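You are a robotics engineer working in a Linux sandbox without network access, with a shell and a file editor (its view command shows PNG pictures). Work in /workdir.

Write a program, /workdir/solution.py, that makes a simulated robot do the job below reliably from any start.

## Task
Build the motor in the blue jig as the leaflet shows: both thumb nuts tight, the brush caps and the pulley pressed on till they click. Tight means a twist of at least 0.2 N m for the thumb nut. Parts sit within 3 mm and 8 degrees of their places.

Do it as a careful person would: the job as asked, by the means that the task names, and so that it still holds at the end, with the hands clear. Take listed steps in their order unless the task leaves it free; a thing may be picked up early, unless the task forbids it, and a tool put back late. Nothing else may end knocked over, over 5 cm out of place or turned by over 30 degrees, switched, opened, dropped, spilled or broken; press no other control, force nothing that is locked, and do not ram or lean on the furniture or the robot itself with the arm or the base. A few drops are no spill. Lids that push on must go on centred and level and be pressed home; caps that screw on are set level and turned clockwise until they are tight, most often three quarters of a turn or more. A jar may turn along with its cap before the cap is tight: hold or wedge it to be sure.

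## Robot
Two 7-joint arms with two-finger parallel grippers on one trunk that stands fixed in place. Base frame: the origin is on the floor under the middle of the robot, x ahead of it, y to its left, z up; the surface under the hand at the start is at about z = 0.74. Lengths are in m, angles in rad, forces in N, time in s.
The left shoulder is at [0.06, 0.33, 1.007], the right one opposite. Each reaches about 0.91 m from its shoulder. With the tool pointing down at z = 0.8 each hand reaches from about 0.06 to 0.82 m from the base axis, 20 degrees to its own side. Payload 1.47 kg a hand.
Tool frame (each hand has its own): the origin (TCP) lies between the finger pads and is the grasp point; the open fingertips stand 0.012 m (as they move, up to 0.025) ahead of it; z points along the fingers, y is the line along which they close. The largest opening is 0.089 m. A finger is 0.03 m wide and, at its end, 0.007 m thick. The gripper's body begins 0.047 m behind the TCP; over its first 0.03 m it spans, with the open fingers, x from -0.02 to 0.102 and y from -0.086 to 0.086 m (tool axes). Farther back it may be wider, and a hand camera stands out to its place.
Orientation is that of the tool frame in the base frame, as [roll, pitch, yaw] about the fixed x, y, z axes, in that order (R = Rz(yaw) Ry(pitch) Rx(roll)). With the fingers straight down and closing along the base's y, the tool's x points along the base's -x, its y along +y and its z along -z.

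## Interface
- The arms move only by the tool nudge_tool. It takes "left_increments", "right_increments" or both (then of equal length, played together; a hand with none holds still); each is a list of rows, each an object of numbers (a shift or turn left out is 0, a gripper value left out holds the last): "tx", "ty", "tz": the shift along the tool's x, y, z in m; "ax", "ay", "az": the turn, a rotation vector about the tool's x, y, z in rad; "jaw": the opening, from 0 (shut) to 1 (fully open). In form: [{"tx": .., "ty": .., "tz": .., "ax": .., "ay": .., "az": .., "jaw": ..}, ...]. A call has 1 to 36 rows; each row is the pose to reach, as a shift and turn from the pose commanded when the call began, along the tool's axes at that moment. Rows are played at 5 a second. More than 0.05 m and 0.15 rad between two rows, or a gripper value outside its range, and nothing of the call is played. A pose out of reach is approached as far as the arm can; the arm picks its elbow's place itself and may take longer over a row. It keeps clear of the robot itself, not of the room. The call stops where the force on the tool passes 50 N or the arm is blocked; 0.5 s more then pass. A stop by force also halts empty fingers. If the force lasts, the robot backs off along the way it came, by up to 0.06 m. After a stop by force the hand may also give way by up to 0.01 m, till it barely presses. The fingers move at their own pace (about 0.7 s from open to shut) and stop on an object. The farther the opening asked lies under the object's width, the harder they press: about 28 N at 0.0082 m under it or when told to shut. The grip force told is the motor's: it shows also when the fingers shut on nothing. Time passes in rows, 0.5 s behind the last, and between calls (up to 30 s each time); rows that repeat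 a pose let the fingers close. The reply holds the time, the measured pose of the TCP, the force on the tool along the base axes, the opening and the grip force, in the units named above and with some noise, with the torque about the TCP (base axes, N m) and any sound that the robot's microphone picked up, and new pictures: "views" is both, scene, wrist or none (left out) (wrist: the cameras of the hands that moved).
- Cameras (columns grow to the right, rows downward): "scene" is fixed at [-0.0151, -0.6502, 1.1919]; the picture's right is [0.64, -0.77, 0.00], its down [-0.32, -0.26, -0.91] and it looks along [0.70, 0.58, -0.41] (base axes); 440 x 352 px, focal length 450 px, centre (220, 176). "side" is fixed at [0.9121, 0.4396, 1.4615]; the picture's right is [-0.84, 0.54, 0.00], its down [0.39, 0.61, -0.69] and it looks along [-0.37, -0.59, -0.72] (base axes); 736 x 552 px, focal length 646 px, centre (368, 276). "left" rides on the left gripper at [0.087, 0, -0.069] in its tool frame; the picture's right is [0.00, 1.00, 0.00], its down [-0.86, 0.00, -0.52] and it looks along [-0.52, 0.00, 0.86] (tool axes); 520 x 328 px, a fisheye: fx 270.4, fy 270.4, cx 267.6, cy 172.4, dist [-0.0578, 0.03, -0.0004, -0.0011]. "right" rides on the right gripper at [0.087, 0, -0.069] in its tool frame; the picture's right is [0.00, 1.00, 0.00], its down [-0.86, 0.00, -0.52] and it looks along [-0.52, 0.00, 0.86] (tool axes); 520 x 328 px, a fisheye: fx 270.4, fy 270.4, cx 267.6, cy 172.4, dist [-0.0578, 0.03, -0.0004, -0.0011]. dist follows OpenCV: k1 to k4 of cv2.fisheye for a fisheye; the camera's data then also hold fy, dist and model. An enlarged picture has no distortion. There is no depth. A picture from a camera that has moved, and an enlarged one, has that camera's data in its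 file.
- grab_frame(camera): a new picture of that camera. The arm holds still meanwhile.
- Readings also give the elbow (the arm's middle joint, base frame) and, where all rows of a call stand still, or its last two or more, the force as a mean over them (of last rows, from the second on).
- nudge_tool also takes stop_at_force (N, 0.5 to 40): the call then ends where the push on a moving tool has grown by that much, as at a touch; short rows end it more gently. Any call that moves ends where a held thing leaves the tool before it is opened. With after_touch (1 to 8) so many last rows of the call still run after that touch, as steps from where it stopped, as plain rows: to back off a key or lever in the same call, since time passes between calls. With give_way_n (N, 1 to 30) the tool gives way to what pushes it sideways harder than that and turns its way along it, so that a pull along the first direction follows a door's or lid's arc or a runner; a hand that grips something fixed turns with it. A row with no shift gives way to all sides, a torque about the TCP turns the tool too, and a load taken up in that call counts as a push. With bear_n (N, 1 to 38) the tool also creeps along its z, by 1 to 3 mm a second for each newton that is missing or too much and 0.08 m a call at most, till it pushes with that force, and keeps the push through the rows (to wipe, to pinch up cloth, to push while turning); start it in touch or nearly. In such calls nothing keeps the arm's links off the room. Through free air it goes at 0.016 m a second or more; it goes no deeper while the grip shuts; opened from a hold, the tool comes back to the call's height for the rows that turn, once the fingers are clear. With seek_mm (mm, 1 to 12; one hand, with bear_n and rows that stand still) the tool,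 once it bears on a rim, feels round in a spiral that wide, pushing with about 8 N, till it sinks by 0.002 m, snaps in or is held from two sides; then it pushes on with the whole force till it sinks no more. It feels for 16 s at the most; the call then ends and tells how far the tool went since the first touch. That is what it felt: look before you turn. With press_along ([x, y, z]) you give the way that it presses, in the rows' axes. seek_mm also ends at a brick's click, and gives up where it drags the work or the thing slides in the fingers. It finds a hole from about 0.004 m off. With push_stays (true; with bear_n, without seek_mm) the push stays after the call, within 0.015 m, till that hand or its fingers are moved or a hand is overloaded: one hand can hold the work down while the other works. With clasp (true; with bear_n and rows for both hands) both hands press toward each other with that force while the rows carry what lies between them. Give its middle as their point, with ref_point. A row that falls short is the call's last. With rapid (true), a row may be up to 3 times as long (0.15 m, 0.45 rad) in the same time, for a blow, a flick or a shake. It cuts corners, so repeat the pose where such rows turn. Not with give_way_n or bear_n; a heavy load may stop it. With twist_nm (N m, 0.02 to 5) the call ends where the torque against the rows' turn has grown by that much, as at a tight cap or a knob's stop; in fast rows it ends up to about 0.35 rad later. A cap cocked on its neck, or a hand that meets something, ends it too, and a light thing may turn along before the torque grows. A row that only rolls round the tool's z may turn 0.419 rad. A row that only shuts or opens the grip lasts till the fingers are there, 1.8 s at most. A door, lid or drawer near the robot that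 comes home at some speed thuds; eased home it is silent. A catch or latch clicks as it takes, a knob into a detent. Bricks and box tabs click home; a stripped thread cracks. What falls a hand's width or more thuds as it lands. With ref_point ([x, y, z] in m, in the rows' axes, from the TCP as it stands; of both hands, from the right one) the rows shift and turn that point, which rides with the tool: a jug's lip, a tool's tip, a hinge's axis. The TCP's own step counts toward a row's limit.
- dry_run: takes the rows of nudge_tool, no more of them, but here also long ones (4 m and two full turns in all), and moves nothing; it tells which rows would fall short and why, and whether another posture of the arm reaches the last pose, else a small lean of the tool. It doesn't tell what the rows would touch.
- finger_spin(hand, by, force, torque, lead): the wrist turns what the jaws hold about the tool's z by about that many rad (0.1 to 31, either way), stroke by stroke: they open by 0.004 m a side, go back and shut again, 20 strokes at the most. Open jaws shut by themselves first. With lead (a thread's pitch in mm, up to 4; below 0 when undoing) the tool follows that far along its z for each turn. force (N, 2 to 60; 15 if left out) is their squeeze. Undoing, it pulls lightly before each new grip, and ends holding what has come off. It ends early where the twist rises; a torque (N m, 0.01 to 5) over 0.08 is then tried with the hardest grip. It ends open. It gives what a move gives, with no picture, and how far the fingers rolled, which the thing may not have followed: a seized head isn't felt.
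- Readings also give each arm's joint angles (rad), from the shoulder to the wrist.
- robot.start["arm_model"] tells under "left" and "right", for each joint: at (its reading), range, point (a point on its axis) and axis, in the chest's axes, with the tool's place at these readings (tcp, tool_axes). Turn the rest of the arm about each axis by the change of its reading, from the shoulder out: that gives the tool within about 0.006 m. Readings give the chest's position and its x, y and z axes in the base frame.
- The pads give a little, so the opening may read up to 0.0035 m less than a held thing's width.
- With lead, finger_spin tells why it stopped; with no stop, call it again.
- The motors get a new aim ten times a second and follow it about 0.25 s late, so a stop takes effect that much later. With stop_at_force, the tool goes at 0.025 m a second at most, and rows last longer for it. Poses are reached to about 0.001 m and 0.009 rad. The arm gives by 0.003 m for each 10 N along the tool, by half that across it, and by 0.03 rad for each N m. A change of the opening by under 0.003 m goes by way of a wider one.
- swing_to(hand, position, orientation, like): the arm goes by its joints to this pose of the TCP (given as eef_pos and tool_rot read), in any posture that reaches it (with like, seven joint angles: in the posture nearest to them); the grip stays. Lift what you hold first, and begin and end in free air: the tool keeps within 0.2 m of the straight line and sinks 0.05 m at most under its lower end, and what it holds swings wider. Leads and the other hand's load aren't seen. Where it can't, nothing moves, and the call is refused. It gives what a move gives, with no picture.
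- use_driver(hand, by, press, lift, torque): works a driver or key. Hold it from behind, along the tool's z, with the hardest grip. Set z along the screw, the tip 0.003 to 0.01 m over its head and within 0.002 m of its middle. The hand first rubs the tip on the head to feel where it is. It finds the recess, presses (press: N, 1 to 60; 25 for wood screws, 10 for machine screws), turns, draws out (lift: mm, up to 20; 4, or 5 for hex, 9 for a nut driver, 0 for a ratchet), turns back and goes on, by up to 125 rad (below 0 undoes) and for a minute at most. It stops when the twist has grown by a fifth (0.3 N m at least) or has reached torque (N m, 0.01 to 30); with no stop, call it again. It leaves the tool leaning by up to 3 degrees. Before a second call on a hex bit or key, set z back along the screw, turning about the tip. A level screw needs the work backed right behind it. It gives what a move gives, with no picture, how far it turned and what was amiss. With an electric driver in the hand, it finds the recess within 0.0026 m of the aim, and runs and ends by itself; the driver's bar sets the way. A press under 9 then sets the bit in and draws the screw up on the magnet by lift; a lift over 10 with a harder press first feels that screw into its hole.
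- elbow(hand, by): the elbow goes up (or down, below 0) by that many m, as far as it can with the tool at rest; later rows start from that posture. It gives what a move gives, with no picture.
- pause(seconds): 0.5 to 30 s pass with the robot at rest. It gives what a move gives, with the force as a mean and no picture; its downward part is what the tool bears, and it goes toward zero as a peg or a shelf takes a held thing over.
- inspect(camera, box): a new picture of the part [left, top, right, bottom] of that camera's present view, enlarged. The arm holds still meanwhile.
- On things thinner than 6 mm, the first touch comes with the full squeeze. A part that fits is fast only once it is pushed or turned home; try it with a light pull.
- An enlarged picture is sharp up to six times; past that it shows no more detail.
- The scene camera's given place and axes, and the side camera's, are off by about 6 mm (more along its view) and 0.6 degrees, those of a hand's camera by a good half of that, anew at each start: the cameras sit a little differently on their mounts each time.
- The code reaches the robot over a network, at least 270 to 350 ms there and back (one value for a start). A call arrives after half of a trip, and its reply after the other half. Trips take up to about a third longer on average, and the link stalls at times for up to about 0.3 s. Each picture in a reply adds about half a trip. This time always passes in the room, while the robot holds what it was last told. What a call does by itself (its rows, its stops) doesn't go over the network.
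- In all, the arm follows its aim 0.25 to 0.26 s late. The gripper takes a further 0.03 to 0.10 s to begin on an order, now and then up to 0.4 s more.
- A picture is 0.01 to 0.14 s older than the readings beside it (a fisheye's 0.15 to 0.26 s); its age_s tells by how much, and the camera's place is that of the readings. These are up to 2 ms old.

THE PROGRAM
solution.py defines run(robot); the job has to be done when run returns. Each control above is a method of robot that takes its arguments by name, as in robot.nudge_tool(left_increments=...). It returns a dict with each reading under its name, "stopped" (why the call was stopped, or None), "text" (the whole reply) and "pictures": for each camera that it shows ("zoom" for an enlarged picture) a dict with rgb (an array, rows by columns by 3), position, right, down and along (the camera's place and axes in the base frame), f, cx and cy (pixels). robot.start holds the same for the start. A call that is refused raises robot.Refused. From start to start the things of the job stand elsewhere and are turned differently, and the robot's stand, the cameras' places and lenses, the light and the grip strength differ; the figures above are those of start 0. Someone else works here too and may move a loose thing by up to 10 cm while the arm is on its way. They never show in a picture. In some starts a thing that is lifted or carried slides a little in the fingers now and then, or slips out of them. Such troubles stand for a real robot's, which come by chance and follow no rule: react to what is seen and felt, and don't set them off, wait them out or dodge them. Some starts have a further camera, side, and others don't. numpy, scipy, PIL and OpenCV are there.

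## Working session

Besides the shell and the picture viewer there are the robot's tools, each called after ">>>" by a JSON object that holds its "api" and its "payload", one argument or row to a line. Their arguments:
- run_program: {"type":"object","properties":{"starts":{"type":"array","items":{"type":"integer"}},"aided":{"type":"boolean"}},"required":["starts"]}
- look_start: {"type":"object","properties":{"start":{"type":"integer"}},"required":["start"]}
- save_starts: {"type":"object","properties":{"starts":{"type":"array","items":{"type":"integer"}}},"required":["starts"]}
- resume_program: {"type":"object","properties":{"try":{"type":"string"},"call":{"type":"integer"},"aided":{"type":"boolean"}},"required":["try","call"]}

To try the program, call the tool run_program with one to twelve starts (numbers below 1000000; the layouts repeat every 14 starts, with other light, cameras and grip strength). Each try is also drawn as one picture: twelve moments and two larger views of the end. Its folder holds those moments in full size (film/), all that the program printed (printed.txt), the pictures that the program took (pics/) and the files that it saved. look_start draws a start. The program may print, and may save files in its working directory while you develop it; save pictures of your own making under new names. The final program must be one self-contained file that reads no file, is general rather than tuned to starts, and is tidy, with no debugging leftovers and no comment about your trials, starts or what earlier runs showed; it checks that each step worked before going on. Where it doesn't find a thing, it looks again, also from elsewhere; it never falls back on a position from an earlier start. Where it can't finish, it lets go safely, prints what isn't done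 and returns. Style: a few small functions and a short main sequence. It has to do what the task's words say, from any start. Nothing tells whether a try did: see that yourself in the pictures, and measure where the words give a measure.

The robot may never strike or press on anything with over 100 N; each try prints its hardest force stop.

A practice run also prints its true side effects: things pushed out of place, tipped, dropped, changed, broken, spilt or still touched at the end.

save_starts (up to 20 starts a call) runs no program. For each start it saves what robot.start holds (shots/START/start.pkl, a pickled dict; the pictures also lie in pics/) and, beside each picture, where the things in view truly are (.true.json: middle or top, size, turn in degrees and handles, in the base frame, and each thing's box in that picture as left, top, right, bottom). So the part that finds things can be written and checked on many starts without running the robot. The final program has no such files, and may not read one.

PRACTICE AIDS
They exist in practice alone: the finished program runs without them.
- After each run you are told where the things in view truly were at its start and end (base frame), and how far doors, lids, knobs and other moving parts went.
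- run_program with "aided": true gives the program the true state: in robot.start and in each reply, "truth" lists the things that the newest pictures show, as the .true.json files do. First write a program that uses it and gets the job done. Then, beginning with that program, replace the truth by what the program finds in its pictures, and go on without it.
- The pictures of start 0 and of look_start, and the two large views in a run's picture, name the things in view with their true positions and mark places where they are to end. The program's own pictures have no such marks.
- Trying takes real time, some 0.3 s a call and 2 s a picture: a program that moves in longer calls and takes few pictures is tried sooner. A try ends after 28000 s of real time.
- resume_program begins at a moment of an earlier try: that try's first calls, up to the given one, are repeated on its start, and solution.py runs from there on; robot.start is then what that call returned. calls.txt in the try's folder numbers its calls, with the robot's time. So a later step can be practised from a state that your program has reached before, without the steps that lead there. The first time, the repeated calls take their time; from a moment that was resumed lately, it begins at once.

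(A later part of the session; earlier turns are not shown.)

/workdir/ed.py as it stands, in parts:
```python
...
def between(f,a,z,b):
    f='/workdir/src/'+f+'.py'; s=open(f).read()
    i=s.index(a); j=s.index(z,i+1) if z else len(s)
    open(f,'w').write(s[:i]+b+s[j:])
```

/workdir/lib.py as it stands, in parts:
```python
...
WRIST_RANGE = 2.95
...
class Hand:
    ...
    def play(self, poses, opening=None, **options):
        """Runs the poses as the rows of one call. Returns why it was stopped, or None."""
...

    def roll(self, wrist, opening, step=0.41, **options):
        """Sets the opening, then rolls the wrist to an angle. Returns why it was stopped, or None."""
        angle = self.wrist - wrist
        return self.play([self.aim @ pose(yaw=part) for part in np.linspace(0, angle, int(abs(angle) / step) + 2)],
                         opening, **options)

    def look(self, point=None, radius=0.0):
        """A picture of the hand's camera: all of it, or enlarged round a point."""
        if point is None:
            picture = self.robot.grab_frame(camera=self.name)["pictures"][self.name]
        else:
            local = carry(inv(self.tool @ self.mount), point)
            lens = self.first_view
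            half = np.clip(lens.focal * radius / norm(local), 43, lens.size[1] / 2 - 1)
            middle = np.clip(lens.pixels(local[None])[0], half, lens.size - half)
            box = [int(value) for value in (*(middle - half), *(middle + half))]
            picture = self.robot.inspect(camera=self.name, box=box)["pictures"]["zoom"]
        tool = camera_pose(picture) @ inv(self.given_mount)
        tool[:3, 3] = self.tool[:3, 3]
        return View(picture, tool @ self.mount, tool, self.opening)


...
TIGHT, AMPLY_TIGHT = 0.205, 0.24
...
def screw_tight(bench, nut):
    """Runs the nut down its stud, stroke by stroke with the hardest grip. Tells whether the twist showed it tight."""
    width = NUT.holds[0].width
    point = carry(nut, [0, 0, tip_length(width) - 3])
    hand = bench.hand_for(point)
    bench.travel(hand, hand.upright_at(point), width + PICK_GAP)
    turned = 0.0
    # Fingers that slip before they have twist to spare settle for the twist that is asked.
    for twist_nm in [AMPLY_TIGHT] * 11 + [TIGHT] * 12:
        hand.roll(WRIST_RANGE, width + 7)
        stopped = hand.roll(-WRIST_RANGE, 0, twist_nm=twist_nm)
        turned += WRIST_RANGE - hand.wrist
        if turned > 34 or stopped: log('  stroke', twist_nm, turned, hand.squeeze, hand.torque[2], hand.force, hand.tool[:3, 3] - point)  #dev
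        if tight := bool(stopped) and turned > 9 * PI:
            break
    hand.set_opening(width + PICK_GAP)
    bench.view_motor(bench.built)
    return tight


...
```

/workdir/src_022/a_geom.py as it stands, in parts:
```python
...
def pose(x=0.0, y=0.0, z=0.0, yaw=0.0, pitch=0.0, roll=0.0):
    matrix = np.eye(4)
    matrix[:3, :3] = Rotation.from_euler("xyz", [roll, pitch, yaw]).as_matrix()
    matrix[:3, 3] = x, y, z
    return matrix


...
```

```bash
cd /workdir && python3 - <<'EOF'
from ed import *
between('d_hand','    def roll(self','    def look(self','''    def roll(self, wrist, opening, dwell=1, **options):
        """Sets the opening, then rolls the wrist toward an angle. Returns why it was stopped, or None."""
        angle = self.wrist - wrist
        angles = np.linspace(0, angle, int(abs(angle) / 0.41) + 2).repeat(dwell)
        return self.play([self.aim @ pose(yaw=part) for part in angles[:36]], opening, **options)

''')
between('h_work','    # Fingers that slip before','        turned += WRIST','''    # Fingers that slip before they have twist to spare go on in tugs, and at last settle for the twist that is asked.
    for twist_nm, dwell in [(AMPLY_TIGHT, 1)] * 9 + [(AMPLY_TIGHT, 3)] * 8 + [(TIGHT, 3)] * 8:
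        hand.roll(WRIST_RANGE, width + 7)
        stopped = hand.roll(-WRIST_RANGE, 0, dwell, twist_nm=twist_nm)
''')
EOF
diff -r src src_022; cat src/a_geom.py src/c_view.py src/e_find.py
```

```text
diff -r src/d_hand.py src_022/d_hand.py
185,186c185,186
<     def roll(self, wrist, opening, dwell=1, **options):
<         """Sets the opening, then rolls the wrist toward an angle. Returns why it was stopped, or None."""
---
>     def roll(self, wrist, opening, step=0.41, **options):
>         """Sets the opening, then rolls the wrist to an angle. Returns why it was stopped, or None."""
188,189c188,189
<         angles = np.linspace(0, angle, int(abs(angle) / 0.41) + 2).repeat(dwell)
<         return self.play([self.aim @ pose(yaw=part) for part in angles[:36]], opening, **options)
---
>         return self.play([self.aim @ pose(yaw=part) for part in np.linspace(0, angle, int(abs(angle) / step) + 2)],
>                          opening, **options)
diff -r src/h_work.py src_022/h_work.py
212,213c212,213
<     # Fingers that slip before they have twist to spare go on in tugs, and at last settle for the twist that is asked.
<     for twist_nm, dwell in [(AMPLY_TIGHT, 1)] * 9 + [(AMPLY_TIGHT, 3)] * 8 + [(TIGHT, 3)] * 8:
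---
>     # Fingers that slip before they have twist to spare settle for the twist that is asked.
>     for twist_nm in [AMPLY_TIGHT] * 11 + [TIGHT] * 12:
215c215
<         stopped = hand.roll(-WRIST_RANGE, 0, dwell, twist_nm=twist_nm)
---
>         stopped = hand.roll(-WRIST_RANGE, 0, twist_nm=twist_nm)
"""Builds the sewing machine motor in the blue jig.

Lengths are in mm, angles in rad, poses are 4 x 4 matrices in the robot's base frame.
A part's own frame has its origin in the middle of its foot and z pointing up.
"""
import itertools
import re
from copy import copy
from dataclasses import dataclass, replace
from functools import cache, cached_property

import cv2
import numpy as np
from scipy import ndimage
from scipy.optimize import least_squares
from scipy.spatial import ConvexHull
from scipy.spatial.transform import Rotation

PI = np.pi
inv, norm = np.linalg.inv, np.linalg.norm


class Trouble(Exception):
    """A step did not work out."""


# ---------------------------------------------------------------- geometry

def pose(x=0.0, y=0.0, z=0.0, yaw=0.0, pitch=0.0, roll=0.0):
    matrix = np.eye(4)
    matrix[:3, :3] = Rotation.from_euler("xyz", [roll, pitch, yaw]).as_matrix()
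    matrix[:3, 3] = x, y, z
    return matrix


def twist(vector):
    """The pose of a shift and a rotation vector."""
    matrix = np.eye(4)
    matrix[:3, :3] = cv2.Rodrigues(np.array(vector[3:], float))[0]
    matrix[:3, 3] = vector[:3]
    return matrix


def untwist(matrix):
    return np.r_[matrix[:3, 3], Rotation.from_matrix(matrix[:3, :3]).as_rotvec()]


def carry(matrix, points):
    return np.asarray(points) @ matrix[:3, :3].T + matrix[:3, 3]


def raised(matrix, height):
    return pose(z=height) @ matrix


def wrap(angle):
    return (angle + PI) % (2 * PI) - PI


def bearing(vector):
    return np.arctan2(vector[1], vector[0])


def apart(a, b):
    """The level distance between two poses."""
    return norm(a[:2, 3] - b[:2, 3])


def circle(radius, z, x=0.0, y=0.0):
    angles = np.linspace(0, 2 * PI, 32 if radius > 7 else 16, endpoint=False)
    return np.c_[x + radius * np.cos(angles), y + radius * np.sin(angles), np.full(len(angles), z)]


def oblong(half_x, half_y, z, x=0.0, y=0.0):
    return np.array([[x + a * half_x, y + b * half_y, z] for a, b in ((1, 1), (-1, 1), (-1, -1), (1, -1))])


class Solid:
    """A convex body, given by its level rims from the bottom up."""

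    def __init__(self, *rims):
        self.rims = rims
        self.corners = np.vstack(rims)
        self.faces = np.unique(ConvexHull(self.corners).equations.round(5), axis=0)

    def hides(self, points, eye, slack=0.0):
        """Which of the points it hides from the eye (all in its own frame)."""
        rays = eye - points
        rays /= norm(rays, axis=1)[:, None]
        outside = points @ self.faces[:, :3].T + self.faces[:, 3] + 0.05
        slope = rays @ self.faces[:, :3].T + 1e-12
        enter = np.where(slope < 0, -outside / slope, 0).max(axis=1)
        leave = np.where(slope > 0, -outside / slope, np.inf).min(axis=1)
        return leave > np.maximum(enter, slack)


def lathe(*profile, x=0.0, y=0.0):
    return Solid(*(circle(radius, z, x, y) for radius, z in profile))


def rod(radius, low, high, bevel=0.0, x=0.0, y=0.0):
    if not bevel:
        return lathe((radius, low), (radius, high), x=x, y=y)
    return lathe((radius, low + bevel), (radius, high - bevel), (radius - bevel, high), x=x, y=y)


def block(half_x, half_y, low, high, bevel=0.0, x=0.0, y=0.0):
    rims = [oblong(half_x, half_y, z, x, y) for z in (low + bevel, high - bevel)]
    return Solid(*rims, *([oblong(half_x - bevel, half_y - bevel, high, x, y)] if bevel else []))


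# ---------------------------------------------------------------- pictures

def camera_pose(picture):
    matrix = pose(*1000 * np.array(picture["position"]))
    matrix[:3, :3] = Rotation.from_matrix(np.array([picture[k] for k in ("right", "down", "along")]).T).as_matrix()
    return matrix


def bodies(things):
    return [(solid, place) for kind, place in things for solid in kind.solids]


def likeness(tones, tone):
    return np.exp(-0.5 * norm((tones - tone) / (np.abs(tone) * 0.2 + [0.3, 0.04, 0.05]), axis=-1) ** 2)


class View:
    """A picture with its camera, and with the gripper that may stand in it."""

    def __init__(self, picture, camera, tool=None, opening=0.0):
        self.rgb = np.asarray(picture["rgb"], np.float32)
        self.size = np.array(self.rgb.shape[1::-1])
        self.focal, self.centre = picture["f"], np.array([picture["cx"], picture["cy"]]) - 0.5
        self.fisheye = picture["dist"] if picture.get("model") == "fisheye" else None
        self.camera, self.tool = camera, tool
        self.fingers = [(block(half_x, half_y, back, front, x=x, y=y), tool)
                        for x, y, half_x, half_y, back, front in (finger_boxes(opening) if tool is not None else ())]

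    def pixels(self, local):
        if self.fisheye is None:
            return self.centre + self.focal * local[:, :2] / np.maximum(local[:, 2:], 1.0)
        radius = np.hypot(local[:, 0], local[:, 1]) + 1e-9
        angle = np.minimum(np.arctan2(radius, local[:, 2]), 1.5)
        bent = angle * np.polyval([*self.fisheye[::-1], 1.0], angle ** 2)
        return self.centre + self.focal * local[:, :2] * (bent / radius)[:, None]

    def project(self, points):
        return self.pixels(carry(inv(self.camera), points))

    def colours(self, pixels):
        """The picture's colours at a table of pixel places."""
        return cv2.remap(self.rgb, pixels.astype(np.float32), None, cv2.INTER_LINEAR, borderMode=cv2.BORDER_REPLICATE)

    def frames(self, pixels):
        inside = np.all((pixels > 3) & (pixels < self.size - 4), axis=1)
        return inside if self.fisheye is None else inside & (norm(pixels - self.centre, axis=1) < 0.93 * self.focal)

    def shows(self, points, things=(), slack=0.3):
        """Which points are in the picture, and behind neither the fingers nor the things (kind, pose)."""
        seen = self.frames(self.project(points))
        for solid, place in bodies(things) + self.fingers:
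            back = inv(place)
            seen[seen] = ~solid.hides(carry(back, points[seen]), carry(back, self.camera[:3, 3]),
                                      np.broadcast_to(slack, len(points))[seen])
        return seen

    @cached_property
    def tones(self):
        """Brightness, red over green and green over blue, each against the green table; nan on the fingers."""
        tones = np.log(self.rgb + 8) @ np.float32([[1 / 3, 1, 0], [1 / 3, -1, 1], [1 / 3, 0, -1]])
        lit = tones[self.rgb.min(axis=2) >= min(50, np.median(self.rgb.min(axis=2)))]
        green = lit[:, 2] - lit[:, 1]
        tones -= np.median(lit[green >= np.median(green)], axis=0)
        tones[self.silhouette(self.fingers, 4)] = np.nan
        return tones

    def silhouette(self, solids, margin=0):
        mask = np.zeros(self.rgb.shape[:2], np.uint8)
        for solid, place in solids:
            cv2.fillConvexPoly(mask, cv2.convexHull(np.int32(self.project(carry(place, solid.corners)).clip(-2e4, 2e4))), 1)
        return cv2.dilate(mask, np.ones((2 * margin + 1,) * 2)) > 0

    def without(self, things):
        """The same view with the things blotted out of its tones."""
        view = copy(self)
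        view.tones = np.where(self.silhouette(bodies(things), 4)[..., None], np.float32(np.nan), self.tones)
        return view

    def scale(self, point):
        """Pixels to the mm at a point."""
        local = carry(inv(self.camera), point)
        return self.focal / (local[2] if self.fisheye is None else norm(local))


def outline(view, kind, place, others=()):
    """Points on the edges that the view should show of a part (in its own frame), with their normals in the picture."""
    pieces = [(rim, np.roll(rim, -1, axis=0), 0.3) for solid in kind.solids for rim in solid.rims]
    eye = carry(inv(place), view.camera[:3, 3])[2]
    marks = kind.marks if eye > kind.height else kind.under if eye < 0 else ()
    pieces += [(mark, np.roll(mark, -1, axis=0), 3.0) for mark in marks]
    for solid in kind.solids:
        hull = cv2.convexHull(view.project(carry(place, solid.corners)).astype(np.float32), returnPoints=False)[:, 0]
        a, b = solid.corners[hull], solid.corners[np.roll(hull, -1)]
        flanks = abs(a[:, 2] - b[:, 2]) > 2
        pieces.append((a[flanks], b[flanks], 0.3))
    begin, end = (np.vstack([piece[k] for piece in pieces]) for k in (0, 1))
    slack = np.concatenate([np.full(len(piece[0]), piece[2]) for piece in pieces])
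    lengths = norm(end - begin, axis=1)
    steps = (np.arange(600) + 0.5) * lengths.sum() / 600
    index = np.searchsorted(np.cumsum(lengths), steps)
    along = (end - begin)[index] / lengths[index, None]
    points = end[index] - along * (np.cumsum(lengths)[index] - steps)[:, None]
    seen = view.shows(carry(place, points), [(kind, place), *others], slack[index])
    points, along = points[seen], along[seen]
    tangents = view.project(carry(place, points + 0.1 * along)) - view.project(carry(place, points))
    return points, tangents[:, ::-1] * [1, -1] / (norm(tangents, axis=1)[:, None] + 1e-12)


class Edges:
    """What a view shows across the expected edges of a part, up to a span to either side."""

    def __init__(self, view, kind, place, span, others=()):
        self.view = view
        self.points, self.normals = outline(view, kind, place, others)
        if len(self.points) < 20:
            return
        self.scale = view.scale(carry(place, kind.middle))
        self.step = max(0.5, span * self.scale / 16)
        self.half = int(span * self.scale / self.step) + 5
        self.spots = view.project(carry(place, self.points))
        across = self.step * np.arange(-self.half, self.half + 1)
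        colours = view.colours(self.spots[:, None] + self.normals[:, None] * across[:, None])
        shades = np.log(colours + 25) + 0.5 * (colours / 255) ** 8      # the camera flattens what is nearly white
        slope = norm(ndimage.gaussian_filter1d(shades, 1.3, axis=1, order=1, mode="nearest"), axis=2)
        self.strength = slope / (slope + 0.06)

    def shift(self, place, camera=None):
        """How many pixels each point moves along its normal for another pose of the part or the camera."""
        local = carry(inv(self.view.camera if camera is None else camera) @ place, self.points)
        return np.sum((self.view.pixels(local) - self.spots) * self.normals, axis=1)

    def nearest(self):
        """For each point, how many pixels off the nearest clear edge lies, and how strong that is."""
        left, middle, right = self.strength[:, :-2], self.strength[:, 1:-1], self.strength[:, 2:]
        offsets = np.arange(1 - self.half, self.half) + (right - left) / (4 * middle - 2 * left - 2 * right + 1e-9)
        peaks = np.where((middle > left) & (middle >= right), middle, 0.0)
        best = np.arange(len(peaks)), np.argmax(peaks / (1 + (offsets / 4) ** 2), axis=1)
        return np.where(peaks[best] > 0, offsets[best] * self.step, 99.0), peaks[best]


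ON_TABLE, SHIFTS, UPRIGHT = np.eye(6)[[0, 1, 5]], np.eye(6)[:3], np.eye(6)[[0, 1, 2, 5]]


def fit(views, kind, place, ways=ON_TABLE, spans=(4.0, 1.5, 0.6), others=()):
    """Lays a part's edges on those in the views, by shifts and turns about its middle (rows of ways).

    Returns the pose, and the share of its edges that the views bear out.
    """
    if kind.turns > 2:
        ways = ways[abs(ways[:, 3:] @ place[:3, 2]) < 0.9]
    ways = ways / [1, 1, 1, kind.size, kind.size, kind.size]

    def moved(amounts):
        centre = pose(*carry(place, kind.middle))
        return centre @ twist(amounts @ ways) @ inv(centre) @ place

    for span in spans:
        found = [edges for view in views if len((edges := Edges(view, kind, place, span, others)).points) >= 20]
        if not found:
            return place, 0.0
        slopes = [np.array([edges.shift(moved(0.1 * way)) / 0.1 for way in np.eye(len(ways))]) for edges in found]
        trials = np.array(list(itertools.product(np.linspace(-span, span, 17 - 2 * len(ways)), repeat=len(ways))))
        merit = 0.0
        for edges, slope in zip(found, slopes):
            columns = np.clip(np.rint(trials @ slope / edges.step).astype(int) + edges.half, 0, 2 * edges.half)
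            merit = merit + edges.strength[np.arange(len(edges.points)), columns].sum(axis=1)
        place = moved(trials[np.argmax(merit)])
    found = [edges for view in views if len((edges := Edges(view, kind, place, 0.4, others)).points) >= 20]
    if not found:
        return place, 0.0
    slope = np.hstack([[edges.shift(moved(0.1 * way)) / 0.1 for way in np.eye(len(ways))] for edges in found]).T
    offsets, strength = np.hstack([edges.nearest() for edges in found])
    play = np.concatenate([np.full(len(edges.points), max(1.0, 0.3 * edges.scale)) for edges in found])
    amounts = np.zeros(len(ways))
    for _ in range(6):
        weights = strength / (1 + ((offsets - slope @ amounts) / play) ** 2) ** 2
        amounts = np.linalg.solve(slope.T * weights @ slope + 0.1 * np.eye(len(ways)), slope.T @ (weights * offsets))
    return moved(amounts), np.mean((abs(offsets - slope @ amounts) < play) & (strength > 0.2))


def best_of(*hits):
    """Of several results of fit, the one that the views bear out best."""
    return max(hits, key=lambda hit: hit[1])


def fit_leaning(views, kind, place, others):
    """The same for a part that may lean any way."""
    hits = []
    for share in (0.0, 0.15, 0.45):
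        guess = place
        for span in (share * kind.size + 2, share * kind.size / 3 + 1):
            lever = guess[:3, 2] * (kind.middle[2] - kind.patch[2]) / kind.size
            turns = np.array([[*np.cross(axis, lever), *axis] for axis in guess[:3, :3].T])
            guess = fit(views, kind, fit(views, kind, guess, turns, (span,), others)[0], SHIFTS, (4,), others)[0]
        hits.append(fit(views, kind, guess, np.eye(6), (2.5, 1.2, 0.6), others))
    return best_of(*hits)


# ---------------------------------------------------------------- finding things

ROUGH_TABLE = 740.0
FAR = 930.0
RACK_HEIGHT, PEG_HEIGHT = 6.0, 42.0
TAPE = 0.4                          # the height given to what is only a mark on the table
WORK_PLACE, FRONT = 385.0, 338.0    # how far it reaches to either side of the jig, and toward the robot


def disc(radius):
    return np.uint8(np.hypot(*np.mgrid[-radius:radius + 1, -radius:radius + 1]) < radius + 0.5)


def median(layers, quorum=1):
    """The median of those layers that are not nan; 0 where these are too few."""
    seen = np.isfinite(layers).sum(axis=0)
    middle = np.take_along_axis(np.sort(layers, axis=0), np.array([(seen - 1) // 2, seen // 2]), axis=0)
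    return np.where(seen < quorum, 0, middle).mean(axis=0)


class Chart:
    """Several views laid onto level planes; on each plane, what lies at that height comes out sharp."""
    CELL = 2.0

    def __init__(self, views, table, low, high, earlier=None):
        self.views, self.table, self.earlier = views, table, earlier
        self.grid = np.dstack(np.meshgrid(*(np.arange(a, b, self.CELL) for a, b in zip(low, high)), indexing="ij"))
        self.planes = {}

    def layers(self, views, height):
        """The tones of each view at a height over the table; nan where it shows nothing."""
        points = np.insert(self.grid.reshape(-1, 2), 2, self.table + height, axis=1)
        layers = []
        for view in views:
            pixels = view.project(points)
            pixels[~view.frames(pixels)] = -9
            layers.append(cv2.remap(view.tones, np.float32(pixels.reshape(self.grid.shape)), None, cv2.INTER_LINEAR,
                                    borderValue=(np.nan,) * 3))
        return np.array(layers)

    def plane(self, height):
        if height not in self.planes:
            self.planes[height] = median(self.layers(self.views, height))
        return self.planes[height]

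    def likeness(self, tone, height):
        return likeness(self.plane(height), tone)

    def strange(self, things=()):
        """Where, for all the views can tell, something other than these things covers the table."""
        amounts = norm(self.layers([view.without(things) for view in self.views], 3) * np.float32([0.2, 1, 1]), axis=3)
        return np.sum(amounts > 0.07, axis=0) > np.maximum(1, 0.8 * np.isfinite(amounts).sum(axis=0))

    def clutter(self):
        """Where something clearly stands on the table."""
        tones = self.plane(7)
        strange = (norm(tones[..., 1:], axis=2) > 0.1) | (tones[..., 0] < -0.8)
        return cv2.morphologyEx(np.uint8(ndimage.binary_fill_holes(strange)), cv2.MORPH_OPEN, disc(3))

    @cached_property
    def leaflets(self):
        """Where the leaflets stand: they are wide, and reach to the back of the table."""
        labels = ndimage.label(cv2.morphologyEx(self.clutter(), cv2.MORPH_OPEN, np.ones((15, 31))))[0]
        return np.isin(labels, labels[self.grid[..., 0] > FAR - 10]) & (labels > 0)

    @cached_property
    def rack(self):
        """Where the wooden rack lies."""
        wood = cv2.morphologyEx(np.uint8(self.likeness(WOOD, 7) > 0.1), cv2.MORPH_CLOSE, disc(8))
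        return cv2.morphologyEx(wood, cv2.MORPH_OPEN, np.ones((15, 15))) > 0

    def spots(self, tone, inner, outer, height, count):
        """The best places for a ring of this tone with none of it farther outside, as (merit, point)."""
        reach = int(outer / self.CELL) + 7
        radii = self.CELL * np.hypot(*np.mgrid[-reach:reach + 1, -reach:reach + 1])
        ring, around = (radii >= inner) & (radii <= outer), abs(radii - outer - 8) < 4
        merit = cv2.filter2D(self.likeness(tone, height), -1, ring / ring.sum() - around / around.sum())
        merit[(self.earlier or self).leaflets] = 0
        peaks = (merit == ndimage.maximum_filter(merit, 13)) & (merit > max(0.08, 0.25 * merit.max()))
        found = [(value, np.r_[point, self.table + height]) for value, point in zip(merit[peaks], self.grid[peaks])]
        return sorted(found, key=lambda spot: -spot[0])[:count]

    def best_views(self, point, others, size):
        """The nearest views that show a point, and have all within a size of it in the picture."""
        surroundings = point + 0.7 * size * np.vstack([np.eye(3), -np.eye(3)])
        views = [view for view in self.views
                 if view.frames(view.project(surroundings)).all() and view.shows(point[None], others)[0]]
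        return sorted(views, key=lambda view: -view.scale(point))[:5]

    def denies(self, thing, others):
        """Whether the views show well that the thing is not at its place."""
        views = [view for view in self.best_views(thing.middle, others, thing.kind.size)
                 if view.scale(thing.middle) > 0.75]
        return len(views) > 1 and fit(views, *thing, ON_TABLE, (3, 1), others)[1] < 0.45

    def candidates(self, kind, others, attitudes=(np.eye(4),)):
        """Places where the views show such a part, apart from the other things, as (merit, thing), the best first."""
        found = []
        for attitude in attitudes:
            inner, outer, height = kind.patch
            anchor = carry(attitude, [0, 0, height])
            lowest = min(0.0, (kind.corners @ attitude[2, :3]).min())
            inner *= abs(attitude[2, 2]) > 0.99
            for merit, spot in self.spots(kind.tone, inner, outer, round(anchor[2] - lowest), kind.count + 9):
                near = [other for other in others if norm(other.middle - spot) < 110]
                views = self.best_views(spot, near, kind.size)
                if len(views) < 2 or any(covers(other, spot) for other in others):
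                    continue
                support, thing = laid_at(views, kind, pose(*-anchor) @ attitude, spot, near)
                found.append((support * merit ** 0.25, thing))
                log('   cand', kind.name, merit, support, short(thing.place))  #dev
        return sorted(found, key=lambda hit: -hit[0])

    def news(self, kind, things, ground, known, highest):
        """The patches that may be a lost part, as (merit, point), the best first.

        Such a patch lies where the table should be bare, or has the part's tone and rests on the rack or on a thing.
        Ground and known are the heights without and with the things.
        """
        alike = [thing for thing in things if norm(np.subtract(thing.kind.tone, kind.tone) * [0.3, 1, 1]) < 0.4]
        views, bare, found = [view.without(alike) for view in self.views], known < self.table + TAPE / 2, []
        new = ndimage.binary_fill_holes(self.strange(things) & bare)
        ceiling = known + np.select([bare, (known > ground) | (abs(ground - self.table - RACK_HEIGHT) < 1)], [10, kind.size + 8], -np.inf)
        for height in range(8, highest, 6):
            like = ndimage.binary_fill_holes(likeness(median(self.layers(views, height), 3), kind.tone) > 0.15)
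            perched = like & (self.table + height < ceiling)
            labels, count = ndimage.label(cv2.morphologyEx(np.uint8(new | perched), cv2.MORPH_OPEN, disc(2)))
            for patch in (labels == label for label in range(1, count + 1)):
                share = patch.sum() * self.CELL ** 2 / kind.area
                found.append((min(share, 4 / share) * (like[patch].mean() + 0.6 * new[patch].mean()),
                              np.r_[self.grid[patch].mean(axis=0), self.table + height]))
            new[:] = False
        best = []
        for merit, spot in sorted(found, key=lambda hit: -hit[0]):
            if merit > 0.2 and all(norm((spot - other)[:2]) > kind.size for _, other in best):
                best.append((merit, spot))
        return best


def tone_share(views, thing):
    """How much of the thing's silhouette has its tone."""
    tones = np.vstack([view.tones[view.silhouette(bodies([thing]))] for view in views])
    return np.sum(likeness(tones, thing.kind.tone) > 0.03) / max(len(tones), 1)


def how_it_lies(views, kind, spot, floors, others):
    """The best guess, as (support, thing), for a part near a spot that may lie any way up, and lean on other things."""
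    guesses = []
    for attitude in map(kind.resting, [pose()] + kind.toppled):
        centre = carry(attitude, kind.centre)
        for z in [floors[0] + centre[2]] + [spot[2]] * bool(floors[1] > floors[0] + 1):
            guesses.append(laid_at(views, kind, pose(*-centre) @ attitude, (*spot[:2], z), others, kind.size / 6 + 4))
    found = [(0.0, None)]
    for _, guess in sorted(guesses, key=lambda hit: -hit[0])[:3]:
        place, support = fit_leaning(views, *guess, others)
        # The outline of many a part is the same upside down; only its bore or its carbon tells.
        for place, support in (place, support), fit(views, kind, place @ kind.flip, np.eye(6), (1.2, 0.6), others):
            thing = Thing(kind, place @ kind.flip if kind.reversible and place[2, 2] < 0 else place)
            log('   lean', kind.name, support, tone_share(views, thing), short(place))  #dev
            if thing.lowest > floors[0] - 2.5 and not any(thing.matches(other, 5, PI) for other in others):
                found.append((support * min(1.0, 0.6 + 4 * tone_share(views, thing)) - 0.02 * place[2, 2], thing))
    return max(found, key=lambda hit: hit[0])


def laid_at(views, kind, attitude, spot, others, span=6):
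    """The best fit, as (support, thing), of a part in this attitude at a spot, turned any way about the vertical."""
    turn = 2 * PI if abs(attitude[2, 2]) < 0.99 else PI if kind.turns == 2 else 0.0
    yaws = np.linspace(0, turn, int(turn * max(kind.size, 16) / 11) + 1, endpoint=False)
    place = max((fit(views[:3], kind, pose(*spot, yaw) @ attitude, spans=(span,)) for yaw in yaws), key=lambda hit: hit[1])[0]
    place = fit(views, kind, place, SHIFTS, (kind.height / 10 + 2, 2), others)[0]
    place, support = fit(views, kind, place, UPRIGHT, (1.5,), others)
    return support, Thing(kind, place)


def covers(thing, point):
    """Whether a point lies within the thing, as seen from above."""
    shadow = cv2.convexHull(np.float32(carry(thing.place, thing.kind.corners)[:, :2]))
    return cv2.pointPolygonTest(shadow, (float(point[0]), float(point[1])), False) > 0


def views_round(hand, jig):
    """Enlarged pictures of the jig from all sides, with the jig in different places of the lens."""
    views, middle = [], carry(jig, JIG.middle)
    outward, way = hand.outward(jig), np.copysign(1, hand.wrist)
    for turn, lean, sight, distance in (
            (2.7, (0, 0), (0, 0.05), 290), (1.7, (0.3, -0.15), (0.45, -0.25), 270), (0.7, (0, -0.4), (-0.4, -0.3), 300),
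            (-0.4, (0, -0.15), (0, 0), 270), (-1.5, (-0.3, -0.15), (0, -0.35), 250),
            (-2.6, (0, -0.35), (-0.45, -0.2), 330), (-2.7, (0, 0), (0.4, -0.3), 260)):
        tool = tool_pose((0, 0, 0), outward + way * turn, pose(yaw=outward)[:2, :2] @ lean)
        ray = np.r_[sight, 1.0]
        tool[:3, 3] = middle - carry(tool @ hand.mount, distance * ray / norm(ray))
        tool[2, 3] = max(tool[2, 3], jig[2, 3] + 185)
        hand.fly(hand.drawn_in(tool))
        views.append(hand.look(middle, 95))
    return views


def calibrate(albums, jig):
    """Finds how each camera truly sits on its hand, from that hand's views of the jig. Returns the jig's pose."""
    pairs = [(index, view) for index, album in enumerate(albums.values()) for view in album]
    views = [view for _, view in pairs]
    jig = max((fit(views[::4], JIG, jig @ pose(yaw=yaw), spans=(20, 6)) for yaw in np.arange(0, PI, PI / 8)),
              key=lambda hit: sum(fit([view], JIG, hit[0], spans=(8,))[1] for view in views[::4]))[0]
    places = [fit([view], JIG, fit([view], JIG, jig, spans=(16, 6))[0], UPRIGHT, (5, 2))[0] for view in views]
    mounts = [hand.mount for hand in albums]
    for loss in ("soft_l1", "cauchy", "cauchy"):
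        found = [(index, Edges(view, JIG, place, 0.4)) for (index, view), place in zip(pairs, places)]
        found = [(index, edges, *edges.nearest()) for index, edges in found if len(edges.points) >= 20]

        def corrected(x):
            return jig @ pose(*x[:4]), [mount @ twist(change) for mount, change in zip(mounts, x[4:].reshape(-1, 6))]

        def misfit(x):
            place, seats = corrected(x)
            return np.concatenate([(edges.shift(place, edges.view.tool @ seats[index]) - offsets) * (strength > 0.2)
                                   for index, edges, offsets, strength in found])

        jig, mounts = corrected(least_squares(misfit, np.zeros(4 + 6 * len(mounts)), loss=loss, f_scale=0.7,
                                              x_scale="jac").x)
        places = [jig] * len(views)
        for index, view in pairs:
            view.camera = view.tool @ mounts[index]
    if min(fit(album, JIG, jig, spans=())[1] for album in albums.values()) < 0.5:
        raise Trouble("the pictures of the jig do not agree")
    for hand, mount in zip(albums, mounts):
        hand.mount = mount
    return jig
```

```bash
cd /workdir && cat src/f_plan.py src/g_bench.py
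```

```text
# ---------------------------------------------------------------- planning

PICK_GAP, RELEASE_GAP = 10.0, 5.0
TRAVEL_HEIGHT, MOST_FALL = 160.0, 15.0
LEANS = np.radians(sorted(range(-170, 181, 10), key=abs))


def box_points(x, y, half_x, half_y, back, front, step=3.0):
    """Points all over the surface of a box."""
    axes = [np.linspace(low, high, int((high - low) / step) + 2)
            for low, high in ((x - half_x, x + half_x), (y - half_y, y + half_y), (back, front))]
    points = np.stack(np.meshgrid(*axes, indexing="ij"), axis=-1)
    skin = np.ones(points.shape[:3], bool)
    skin[1:-1, 1:-1, 1:-1] = False
    return points[skin]


@cache
def gripper_points(width, opening):
    """The room that the gripper takes while its fingers go from an opening to a width, in the tool frame."""
    boxes = [(5, 0, 26, 52, -80, -47, 5), (0, 0, 36, 52, -170, -80, 6), (0, 0, 48, 48, -300, -170, 12),
             (-45, 0, 13, 17, -122, -81, 5), (88, 0, 17, 14, -100, -66, 5), (60, 0, 25, 6, -130, -86, 6)]
    return np.vstack([box_points(*box) for box in boxes + finger_boxes(width) + finger_boxes(opening)])


def cloud(hand):
    """Points all over the hand and its load, in the tool frame."""
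    points = gripper_points(round(hand.opening), round(hand.opening))
    return np.vstack([points, carry(hand.load.place, hand.load.kind.corners)]) if hand.load else points


class Relief:
    """The heights of all that stands on the table, to tell how much room there is for a hand that comes from above."""
    MARGINS = (1, 3, 6, 12)

    def __init__(self, corner, ground, things):
        self.corner, self.table = corner, float(ground.min())
        heights = ground.copy()
        for kind, place in things:
            for solid in kind.solids:
                points = carry(place, solid.corners)
                cells = np.rint(points[:, 1::-1] - corner[::-1]).astype(np.int32)
                shadow = cv2.fillConvexPoly(np.zeros(ground.shape, np.uint8), cv2.convexHull(cells), 1) > 0
                heights[shadow] = np.maximum(heights[shadow], points[:, 2].max())
        self.layers = [cv2.dilate(heights, disc(margin)) for margin in self.MARGINS]

    def under(self, points):
        """The heights under the points, for each of the margins."""
        cells = np.clip(np.rint(points[..., :2] - self.corner).astype(int), 0, np.array(self.layers[0].shape) - 1)
        return (layer[cells[..., 0], cells[..., 1]] for layer in self.layers)

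    def room(self, points):
        """How many of the margins the points keep."""
        return len(list(itertools.takewhile(lambda heights: np.all(points[:, 2] >= heights + 0.8), self.under(points))))


def ground_of(chart, things):
    """The table's heights, mm by mm, with all that is not one of the things: leaflets, the rack, other people's work."""
    unknown, marked = chart.clutter(), chart.strange()
    for kind, place in things:
        cells = np.int32((carry(place, kind.corners)[:, 1::-1] - chart.grid[0, 0, ::-1]) / chart.CELL)
        shadow = cv2.fillConvexPoly(np.zeros_like(unknown), cv2.convexHull(cells), 1)
        shadow = cv2.dilate(shadow, disc(int(3 + min(kind.height, 50) / 5))) > 0
        unknown[shadow] = marked[shadow] = 0
    inside = abs(chart.grid[..., 1] - chart.grid[..., 1].mean()) < WORK_PLACE
    unknown[inside] = cv2.morphologyEx(unknown, cv2.MORPH_OPEN, disc(5))[inside]
    heights = np.where(unknown, 10 + 2 * chart.CELL * ndimage.distance_transform_edt(unknown), TAPE * marked).clip(0, 120)
    heights[chart.rack] = RACK_HEIGHT
    for kind, place in things:
        if kind is SLEEVE:
            heights[norm(chart.grid - place[:2, 3], axis=2) < 4] = PEG_HEIGHT * (place[2, 2] > 0.9)
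    behind = np.cumsum(np.cumsum(chart.leaflets, axis=0) > 0, axis=0) * chart.CELL
    heights = np.maximum(heights, np.minimum(3 * behind, 290))
    return np.float32(np.kron(heights, np.ones((2, 2))) + chart.table)


def grip_on(kind, hold, lean, shift, stances):
    """The tool's pose in the part's frame, for a lean about the closing line, and how deep the pads reach.

    The fingertips go as deep as the hold allows, and stay off the table in each stance of the part.
    """
    grip = pose(hold.x, 0, (hold.low + hold.high) / 2, hold.yaw, -lean, PI)
    depth = (hold.high - hold.low) / 2
    for stance in stances:
        up, floor = np.array([0.0, 0.0, 1.0]), hold.low
        if stance[2, 2] < 0.9:
            up, floor = stance[2, :3], (kind.corners @ stance[2, :3]).min() + 1.7
        along, across, ahead = up @ grip[:3, :3]
        corner = 15 * abs(along) + along * shift + (hold.width / 2 + 12) * abs(across)
        depth = min(depth, (up @ grip[:3, 3] - floor - corner) / max(-ahead, 1e-3))
    return grip @ pose(-shift, 0, depth - tip_length(hold.width)), depth


def closes_freely(kind, grip, width):
    """Whether no other bit of the part is in the gripper's way."""
    points = carry(grip, gripper_points(width + 3, width + 3))
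    points = points[norm(points - kind.middle, axis=1) < kind.size + 2]
    return all(np.all((points @ solid.faces[:, :3].T + solid.faces[:, 3]).max(axis=1) > 1.2) for solid in kind.solids)


@dataclass
class Plan:
    """Which hand takes a thing, how, and where to. Start and goal are those of its look-alike poses that suit the grip."""
    cost: float
    hand: Hand
    thing: Thing
    width: float
    grip: np.ndarray
    start: np.ndarray
    goal: Seat


def look_alikes(seats):
    return [replace(seat, place=seat.place @ pose(yaw=yaw))
            for seat in seats for yaw in np.linspace(0, 2 * PI, seat.kind.turns, endpoint=False)]


def stance_cost(hand, relief, place, grip, width, gap):
    """What speaks against holding a part like this at a place; infinite where it cannot be done."""
    tool = place @ grip
    high = tool.copy()
    high[2, 3] += max(0.0, relief.table + TRAVEL_HEIGHT - place[2, 3])
    if not (hand.reaches(tool) and hand.reaches(high)) or relief.room(hand.wrist_points(tool)) < 2:
        return np.inf
    cost = (np.inf, 3.0, 1.2, 0.4, 0.0)[relief.room(carry(tool, gripper_points(width, width + gap)))]
    if gap == PICK_GAP:
        sight = np.linspace(carry(tool, hand.mount[:3, 3]), carry(tool, [0, 0, tip_length(width) - 4]), 50)[:-6]
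        cost += (2.0, 0.6, 0.3, 0.1, 0.0)[relief.room(sight)]
    cost += sum(3.0 for failed in hand.mishaps if norm((tool - failed) / [0.7, 0.7, 0.7, 25]) < 1)
    return cost + (hand.wrist_at(tool) / PI) ** 4 + 2 * (hand.stretch(high) / ARM_LENGTH) ** 6 + (220 / hand.stretch(tool)) ** 4


def best_stance(hand, relief, seats, grip, width, gap):
    costs = [stance_cost(hand, relief, seat.release, grip, width, gap) for seat in seats]
    return min(costs), seats[np.argmin(costs)]


def suited(seats, turn):
    """Those of the seats at which a hand, so turned against the part, points down with its closing line most level."""
    slopes = [(abs(up[1]), seat) for seat in seats if -(up := seat.place[2] @ turn)[2] > np.cos(seat.most_lean)]
    least = min([slope for slope, _ in slopes] + [0.45])
    return [seat for slope, seat in slopes if slope < least + 0.05]


def grips(kind, starts, goals):
    """The grips that suit some of the starts and some of the goals, as (cost, width, grip, those starts and goals).

    Over the table the fingers may stand out under a part that they have turned; it then falls the last bit.
    """
    for lean, hold in itertools.product(LEANS, kind.holds):
        turn = pose(yaw=hold.yaw, pitch=-lean, roll=PI)
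        ends = suited(starts, turn), suited(goals, turn)
        if not all(ends):
            continue
        stances = [min((seat.place for seat in end), key=lambda place: place[2] @ turn[:, 2]) for end in ends]
        ups = np.array([stance[2] @ turn for stance in stances])
        tilts = np.arccos(np.minimum(1.0, -ups[:, 2]))
        cost = sum(2.5 * tilts + tilts ** 4 + 10 * abs(ups[:, 1]))
        for shift in (0, 7, -7, 10, -10, 12, -12, 14, -14)[:9 if max(tilts) > 0.6 else 7 if max(tilts) > 0.3 else 5]:
            grip, depth = grip_on(kind, hold, lean, shift, stances if goals[0].entry else stances[:1])
            tips = carry(stances[1] @ grip, oblong(15, hold.width / 2 + 12, tip_length(hold.width)))
            fall = max(0.0, Thing(kind, stances[1]).lowest + 1.7 - tips[:, 2].min()) * (not goals[0].entry)
            if depth > 0.5 and fall < MOST_FALL:
                yield (cost + abs(shift) / 8 + 3 - 6 * depth / (hold.high - hold.low) + fall / 3, hold.width, grip,
                       (ends[0], [replace(seat, short=fall) for seat in ends[1]] if fall > 0.1 else ends[1]))


def plan_move(hands, relief, thing, seats):
    """The best way to take a thing to one of the seats, or None."""
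    best, least = None, np.inf
    origins = [Seat(*thing)]
    if thing.kind.reversible and not thing.upright:
        origins.append(Seat(thing.kind, thing.place @ thing.kind.flip))
    options = [option for origin in origins for option in grips(thing.kind, look_alikes([origin]), look_alikes(seats))]
    for (cost, width, grip, (starts, goals)), hand in itertools.product(sorted(options, key=lambda hit: hit[0]), hands):
        if cost >= least:
            break
        taking, start = best_stance(hand, relief, starts, grip, width, PICK_GAP)
        if cost + taking < least:
            leaving, goal = best_stance(hand, relief, goals, grip, width, RELEASE_GAP)
            if cost + taking + leaving < least and closes_freely(thing.kind, grip, width):
                least = cost + taking + leaving
                best = Plan(least, hand, thing, width, grip, start.place, goal)
    return best


# ---------------------------------------------------------------- the bench

LOOKING_HEIGHT = 210.0


class Bench:
    """Both hands, and what is known of the table."""

    def __init__(self, robot):
        self.hands = [Hand(robot, name) for name in ("left", "right")]
        self.hand = None                    # the one that is at work
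        self.table, self.jig, self.motor = ROUGH_TABLE, None, None
        self.chart, self.corner, self.ground = None, None, None
        self.built, self.loose, self.ever_seen = [], [], []

    def things(self, *without):
        built = [Thing(seat.kind, self.motor @ seat.place) for seat in self.built]
        return [self.jig] + built + [thing for thing in self.loose if thing not in without]

    def add(self, thing):
        self.loose += [thing] if thing else []

    def around(self, thing):
        """The things that may hide part of this one."""
        return [other for other in self.things() if (distance := norm(other.middle - thing.middle)) < 140
                and (other.kind is not thing.kind or distance > 10)]

    def relief(self, *without):
        return Relief(self.corner, self.ground, self.things(*without))

    def aloft(self, hand, tool):
        """The pose, raised till the hand and its load pass over all parts."""
        return hand.drawn_in(raised(tool, max(0.0, self.table + TRAVEL_HEIGHT - carry(tool, cloud(hand))[:, 2].min())))

    def route(self, hand, tool):
        """Up, across and down; round the leaflet where that is in the way."""
        up, over = self.aloft(hand, hand.aim), self.aloft(hand, tool)
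        relief = self.ground is not None and self.relief()
        if relief and any(relief.room(carry(on_way, cloud(hand))) < 3 for on_way in hand.way([up, over], 20)
                          if apart(on_way, up) > 10):
            log('  detour')  #dev
            return up, *(pose(min(0.0, self.jig.place[0, 3] - end[0, 3])) @ end for end in (up, over)), over, tool
        return up, over, tool

    def park(self, hand):
        hand.fly(*self.route(hand, hand.upright_at(hand.shoulder + [400, 210 * hand.side, 0])))

    def take_turn(self, hand):
        if hand is not self.hand:
            self.park(self.hands[hand.side > 0])
            self.hand = hand

    def travel(self, hand, tool, opening=None):
        self.take_turn(hand)
        up = self.aloft(hand, hand.aim)
        if opening and abs(opening - hand.opening) > 3 and not hand.is_at(up, 20):
            hand.move(up)
        hand.fly(*self.route(hand, tool), opening=opening)

    def hand_for(self, point):
        """The hand at work if it reaches the point with its fingers down, else the nearer one."""
        if self.hand.stretch(self.hand.upright_at(point)) < ARM_LENGTH - 10:
            return self.hand
        return self.hands[int(point[1] < 0)]

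    def views_from(self, stations, height=LOOKING_HEIGHT, away=True):
        """Wide pictures from above these places, looking away from the robot or toward it."""
        views = []
        for x, y in stations:
            hand, point = self.hands[int(y < 0)], np.array([x, y, self.table + height])
            wrist = np.clip(np.copysign(PI, hand.wrist) * away - hand.outward(pose(*point)), -2.85, 2.85)
            self.travel(hand, hand.drawn_in(hand.upright_at(point, wrist)), FULL_OPENING)
            views.append(hand.look())
        return views

    def close_views(self, point, radius):
        """Enlarged pictures of what lies round a point, from four sides."""
        over = np.r_[np.clip(point[:2], *self.jig.place[:2, 3] + [(-260, -380), (90, 380)]), self.table + LOOKING_HEIGHT]
        hand, views = self.hands[int(over[1] < 0)], []
        for wrist in np.copysign(1, hand.wrist) * np.array([2.4, 0.8, -0.8, -2.4]):
            self.travel(hand, hand.drawn_in(hand.upright_at(over, wrist) @ pose(40)), FULL_OPENING)
            views.append(hand.look(point, radius))
        return views

    def find_jig(self):
        """Finds the blue jig, and from it how the cameras sit on the hands."""
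        views = [hand.first_view for hand in self.hands]
        for lanes in ((), (100, -100), (-350, 350)):
            views += self.views_from([(520, lane) for lane in lanes], 260)
            spots = Chart(views, self.table, (250, -700), (900, 700)).spots(JIG.tone, *JIG.patch, 1)
            log('jig', spots)  #dev
            if spots and spots[0][0] > 0.3:
                break
        else:
            raise Trouble("the blue jig was not found")
        rough, albums = pose(*spots[0][1][:2], self.table), {}
        for hand in self.hands:
            self.take_turn(hand)
            albums[hand] = views_round(hand, rough)
        self.jig = Thing(JIG, calibrate(albums, rough))
        self.table, self.motor = self.jig.place[2, 3], raised(self.jig.place, JIG.height)
        log('jig', short(self.jig.place))  #dev

    def lacks(self, kind):
        return sum(thing.kind is kind for thing in self.things()) < kind.count

    def missing(self):
        return [kind for kind in PARTS if self.lacks(kind)]

    def surveys(self):
        """Charts of the whole work place, each from other places than the last."""
        x, y = self.jig.place[:2, 3]
        for width, rows, away in ((320, (-220, -100, 20, 130), True), (320, (-170, -40), False), (400, (-160, -40, 80), True)):
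            lanes = sorted(y + np.arange(-width, width + 1, 160), key=lambda lane: (lane * self.hand.side < 0, abs(lane)))
            stations = [(x + row, lane) for index, lane in enumerate(lanes) for row in rows[::1 - 2 * (index % 2)]]
            yield Chart(self.views_from(stations, away=away), self.table, (x - FRONT, y - 500), (FAR, y + 500), self.chart)

    def find_parts(self, wanted):
        """Looks for the loose parts, from more and more places till those of the wanted kinds are found."""
        for chart in self.surveys():
            self.loose = [thing for thing in self.loose if not chart.denies(thing, self.around(thing))]
            if not self.chart:
                self.take_stock(chart)
            log('missing', [kind.name for kind in self.missing()])  #dev
            for kind in self.missing():
                self.look_closer(chart, kind)
            if not set(wanted) & set(self.missing()):
                return

    def take_stock(self, chart):
        """Notes the parts that the first chart clearly shows upright in the work place, and what else is on the table."""
        self.chart, self.corner = chart, chart.grid[0, 0]
        for kind in PARTS + [SOCKET]:
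            for merit, thing in chart.candidates(kind, self.loose):
                inside = abs(thing.middle[1] - self.jig.place[1, 3]) < WORK_PLACE
                if merit > 0.55 and inside and self.lacks(kind) and not any(covers(other, thing.middle) for other in self.loose):
                    self.loose.append(self.settled(thing, np.inf))
                    log('found', kind.name, merit, short(self.loose[-1].place))  #dev
        self.explain(self.loose)

    def explain(self, things):
        """Takes these things off the first chart's unknown obstacles."""
        self.ever_seen += [Thing(*thing) for thing in things]
        self.ground = ground_of(self.chart, [self.jig] + self.ever_seen)

    def look_closer(self, chart, kind):
        """Examines the places where the chart may show a missing part, in any attitude."""
        spots = []
        for merit, guess in chart.candidates(kind, self.things()[1:], [pose()] + kind.toppled):
            if merit > 0.3 and self.lacks(kind) and len(spots) < 4 and all(norm(guess.middle - spot) > 25 for spot in spots):
                spots.append(guess.middle)
                support, thing = self.examine(kind, carry(guess.place, kind.centre))
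                log('closer', kind.name, merit, support, thing and short(thing.place))  #dev
                if support > 0.55:
                    self.loose.append(thing)
                    self.explain([thing])

    def news(self, chart, kind, highest):
        ground, known = (list(Relief(self.corner, self.ground, things).under(chart.grid))[1] for things in ((), self.things()))
        return chart.news(kind, self.things(), ground, known, highest)

    def likely_spots(self, kind, points):
        """Batches of places where something shows that may be a lost part: round these points, or else anywhere."""
        for index, point in enumerate(points):
            if all(norm(point - earlier) > 60 for earlier in points[:index]):
                views = self.close_views(np.r_[point, self.table + 30], 140)
                keep(self, kind, point)  #dev
                yield self.news(Chart(views, self.table, np.maximum(point - 150, self.corner), point + 150), kind, 140)[:2]
        for chart in self.surveys():
            keep(self, kind, len(chart.views))  #dev
            yield self.news(chart, kind, 21)[:3]

    def examine(self, kind, spot):
        """Looks at a spot from all sides. Returns the best guess of how such a part lies there, as (support, thing)."""
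        views = self.close_views(spot, kind.size + 25)
        others = [other for other in self.things() if norm(other.middle - spot) < 140]
        floors = self.table, list(self.relief().under(spot + circle(kind.radius / 2, 0)))[-1].max()
        keep(self, kind, spot)  #dev
        support, thing = best = how_it_lies(views, kind, spot, floors, others)
        if 0.3 < support < 0.75:
            again = how_it_lies(views, kind, carry(thing.place, kind.centre), floors, others)
            support, thing = max(best, again, key=lambda hit: hit[0])
        return support, thing and self.settled(thing, 2.5)

    def find_lost(self, kind, *points):
        """Looks for a part that has fallen or was moved, till it is seen well. Returns it, or None."""
        best, found = 0.45, None
        for spots in self.likely_spots(kind, [point[:2] for point in points]):
            log('  news', [(round(float(m), 2), p.round().tolist()) for m, p in spots])  #dev
            for merit, spot in spots:
                weight = min(merit, 1.0) ** 0.2
                if 0.75 * weight > best:
                    support, thing = self.examine(kind, spot)
                    log('  lost', support, thing and (thing.middle.round(), round(np.degrees(np.arccos(np.clip(thing.place[2, 2], -1, 1))))))  #dev
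                    best, found = max((best, found), (support * weight, thing), key=lambda hit: hit[0])
            if best > 0.55:
                break
        return found

    def settled(self, thing, within):
        """The thing set onto the table, the rack or the jig under it, if it is seen within this height of that."""
        floor = self.table
        if covers(self.jig, thing.middle):
            floor += JIG.height
        elif thing.kind is not SOCKET and self.chart.rack[norm(self.chart.grid - thing.middle[:2], axis=2) < 2].any():
            floor += RACK_HEIGHT
        rise = floor - min(thing.lowest, thing.place[2, 3])
        return Thing(thing.kind, raised(thing.place, rise * (abs(rise) < within)))

    def stopovers(self, kind, attitude=None):
        """Seats where a part can wait: for the armature its socket, else places on the table with room round them."""
        sockets = [thing.place for thing in self.loose if thing.kind is SOCKET]
        if kind is ARMATURE and sockets and attitude is None:
            return [Seat(kind, raised(sockets[0], 12), 12, SOCKET_TOP)]
        room = ndimage.distance_transform_edt(self.relief().layers[0][::4, ::4] < self.table + 1) * 4 - kind.size
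        points = self.corner + 4 * np.dstack(np.indices(room.shape))
        merit = np.minimum(room, 60) - 0.15 * norm(points - (470, self.jig.place[1, 3] / 2), axis=2)
        merit[(room < 8) | (abs(points[..., 0] - 530) > 160)] = -np.inf
        turn = 2 * PI if attitude is not None else PI if kind.turns == 2 else 0.1
        seats = []
        for _ in range(3):
            if np.isfinite(merit.max()):
                spot = points[merit == merit.max()][0]
                merit[norm(points - spot, axis=2) < 70] = -np.inf
                seats += [Seat(kind, pose(*spot, self.table, yaw) @ kind.resting(pose() if attitude is None else attitude))
                          for yaw in np.arange(0, turn, PI / 6)]
        return seats

    def plan(self, things, seats, *without):
        """The best way to take one of the things to one of the seats, or None."""
        plans = [plan_move(self.hands, self.relief(thing, *without), thing, seats) for thing in things]
        return min(filter(None, plans), key=lambda plan: plan.cost, default=None)

    def view_motor(self, seats, turn=0.0):
        """Looks at the motor with the parts in these seats, and follows its play in the jig by its topmost parts."""
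        point = np.r_[self.motor[:2, 3], self.table + LOOKING_HEIGHT]
        hand = self.hand_for(point)
        wrist = np.clip(hand.wrist - np.copysign(turn, hand.wrist), -2.8, 2.8)
        self.travel(hand, hand.drawn_in(hand.upright_at(point, wrist) @ pose(-30)))
        view = hand.look(carry(self.motor, [0, 0, 70]), 80)
        places = {seat.kind: seat.place for seat in seats}
        kind, offset = (TOP_BELL, places[TOP_BELL]) if NUT in places else (STUD_TIPS, pose())
        mark = Thing(kind, raised(self.jig.place, JIG.height) @ offset)
        place, support = fit([view], *mark, ON_TABLE, (1.8, 0.7), self.around(mark) if NUT in places else ())
        log('  motor', support, short(inv(self.jig.place) @ place)[[0, 1, 5]])  #dev
        if support > 0.5:
            self.motor = place @ inv(offset)
        return view

    def check_seat(self, seat):
        """Makes sure that the seat's part is at its place, if need be from a second side. Returns its pose."""
        for turn in (0.0, 2.0):
            view = self.view_motor(self.built + [seat], turn)
            part = seat.filled(self.motor)
            place, support = fit([view], *part, ON_TABLE, (3, 1), self.around(part))
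            log('  sits', support, short(inv(part.place) @ place)[[0, 1, 5]])  #dev
            if support > 0.4 and Thing(seat.kind, place).matches(part, 3, 0.12):
                return place
        raise Trouble(f"the {seat.kind.name} is not seen at its place")

    def seen_at(self, kind, *places):
        """The part, if close views from all sides show it at one of these places, else None."""
        views = self.close_views(carry(places[0], kind.middle), kind.size + 20)
        others = self.around(Thing(kind, places[0]))
        place, support = max((fit(views, kind, place, np.eye(6), (2.5, 1.2, 0.6), others) for place in places),
                             key=lambda hit: hit[1])
        log('  seen', support, tone_share(views, Thing(kind, place)), short(inv(places[0]) @ place).round(1))  #dev
        return Thing(kind, place) if support > 0.6 and tone_share(views, Thing(kind, place)) > 0.05 else None
```

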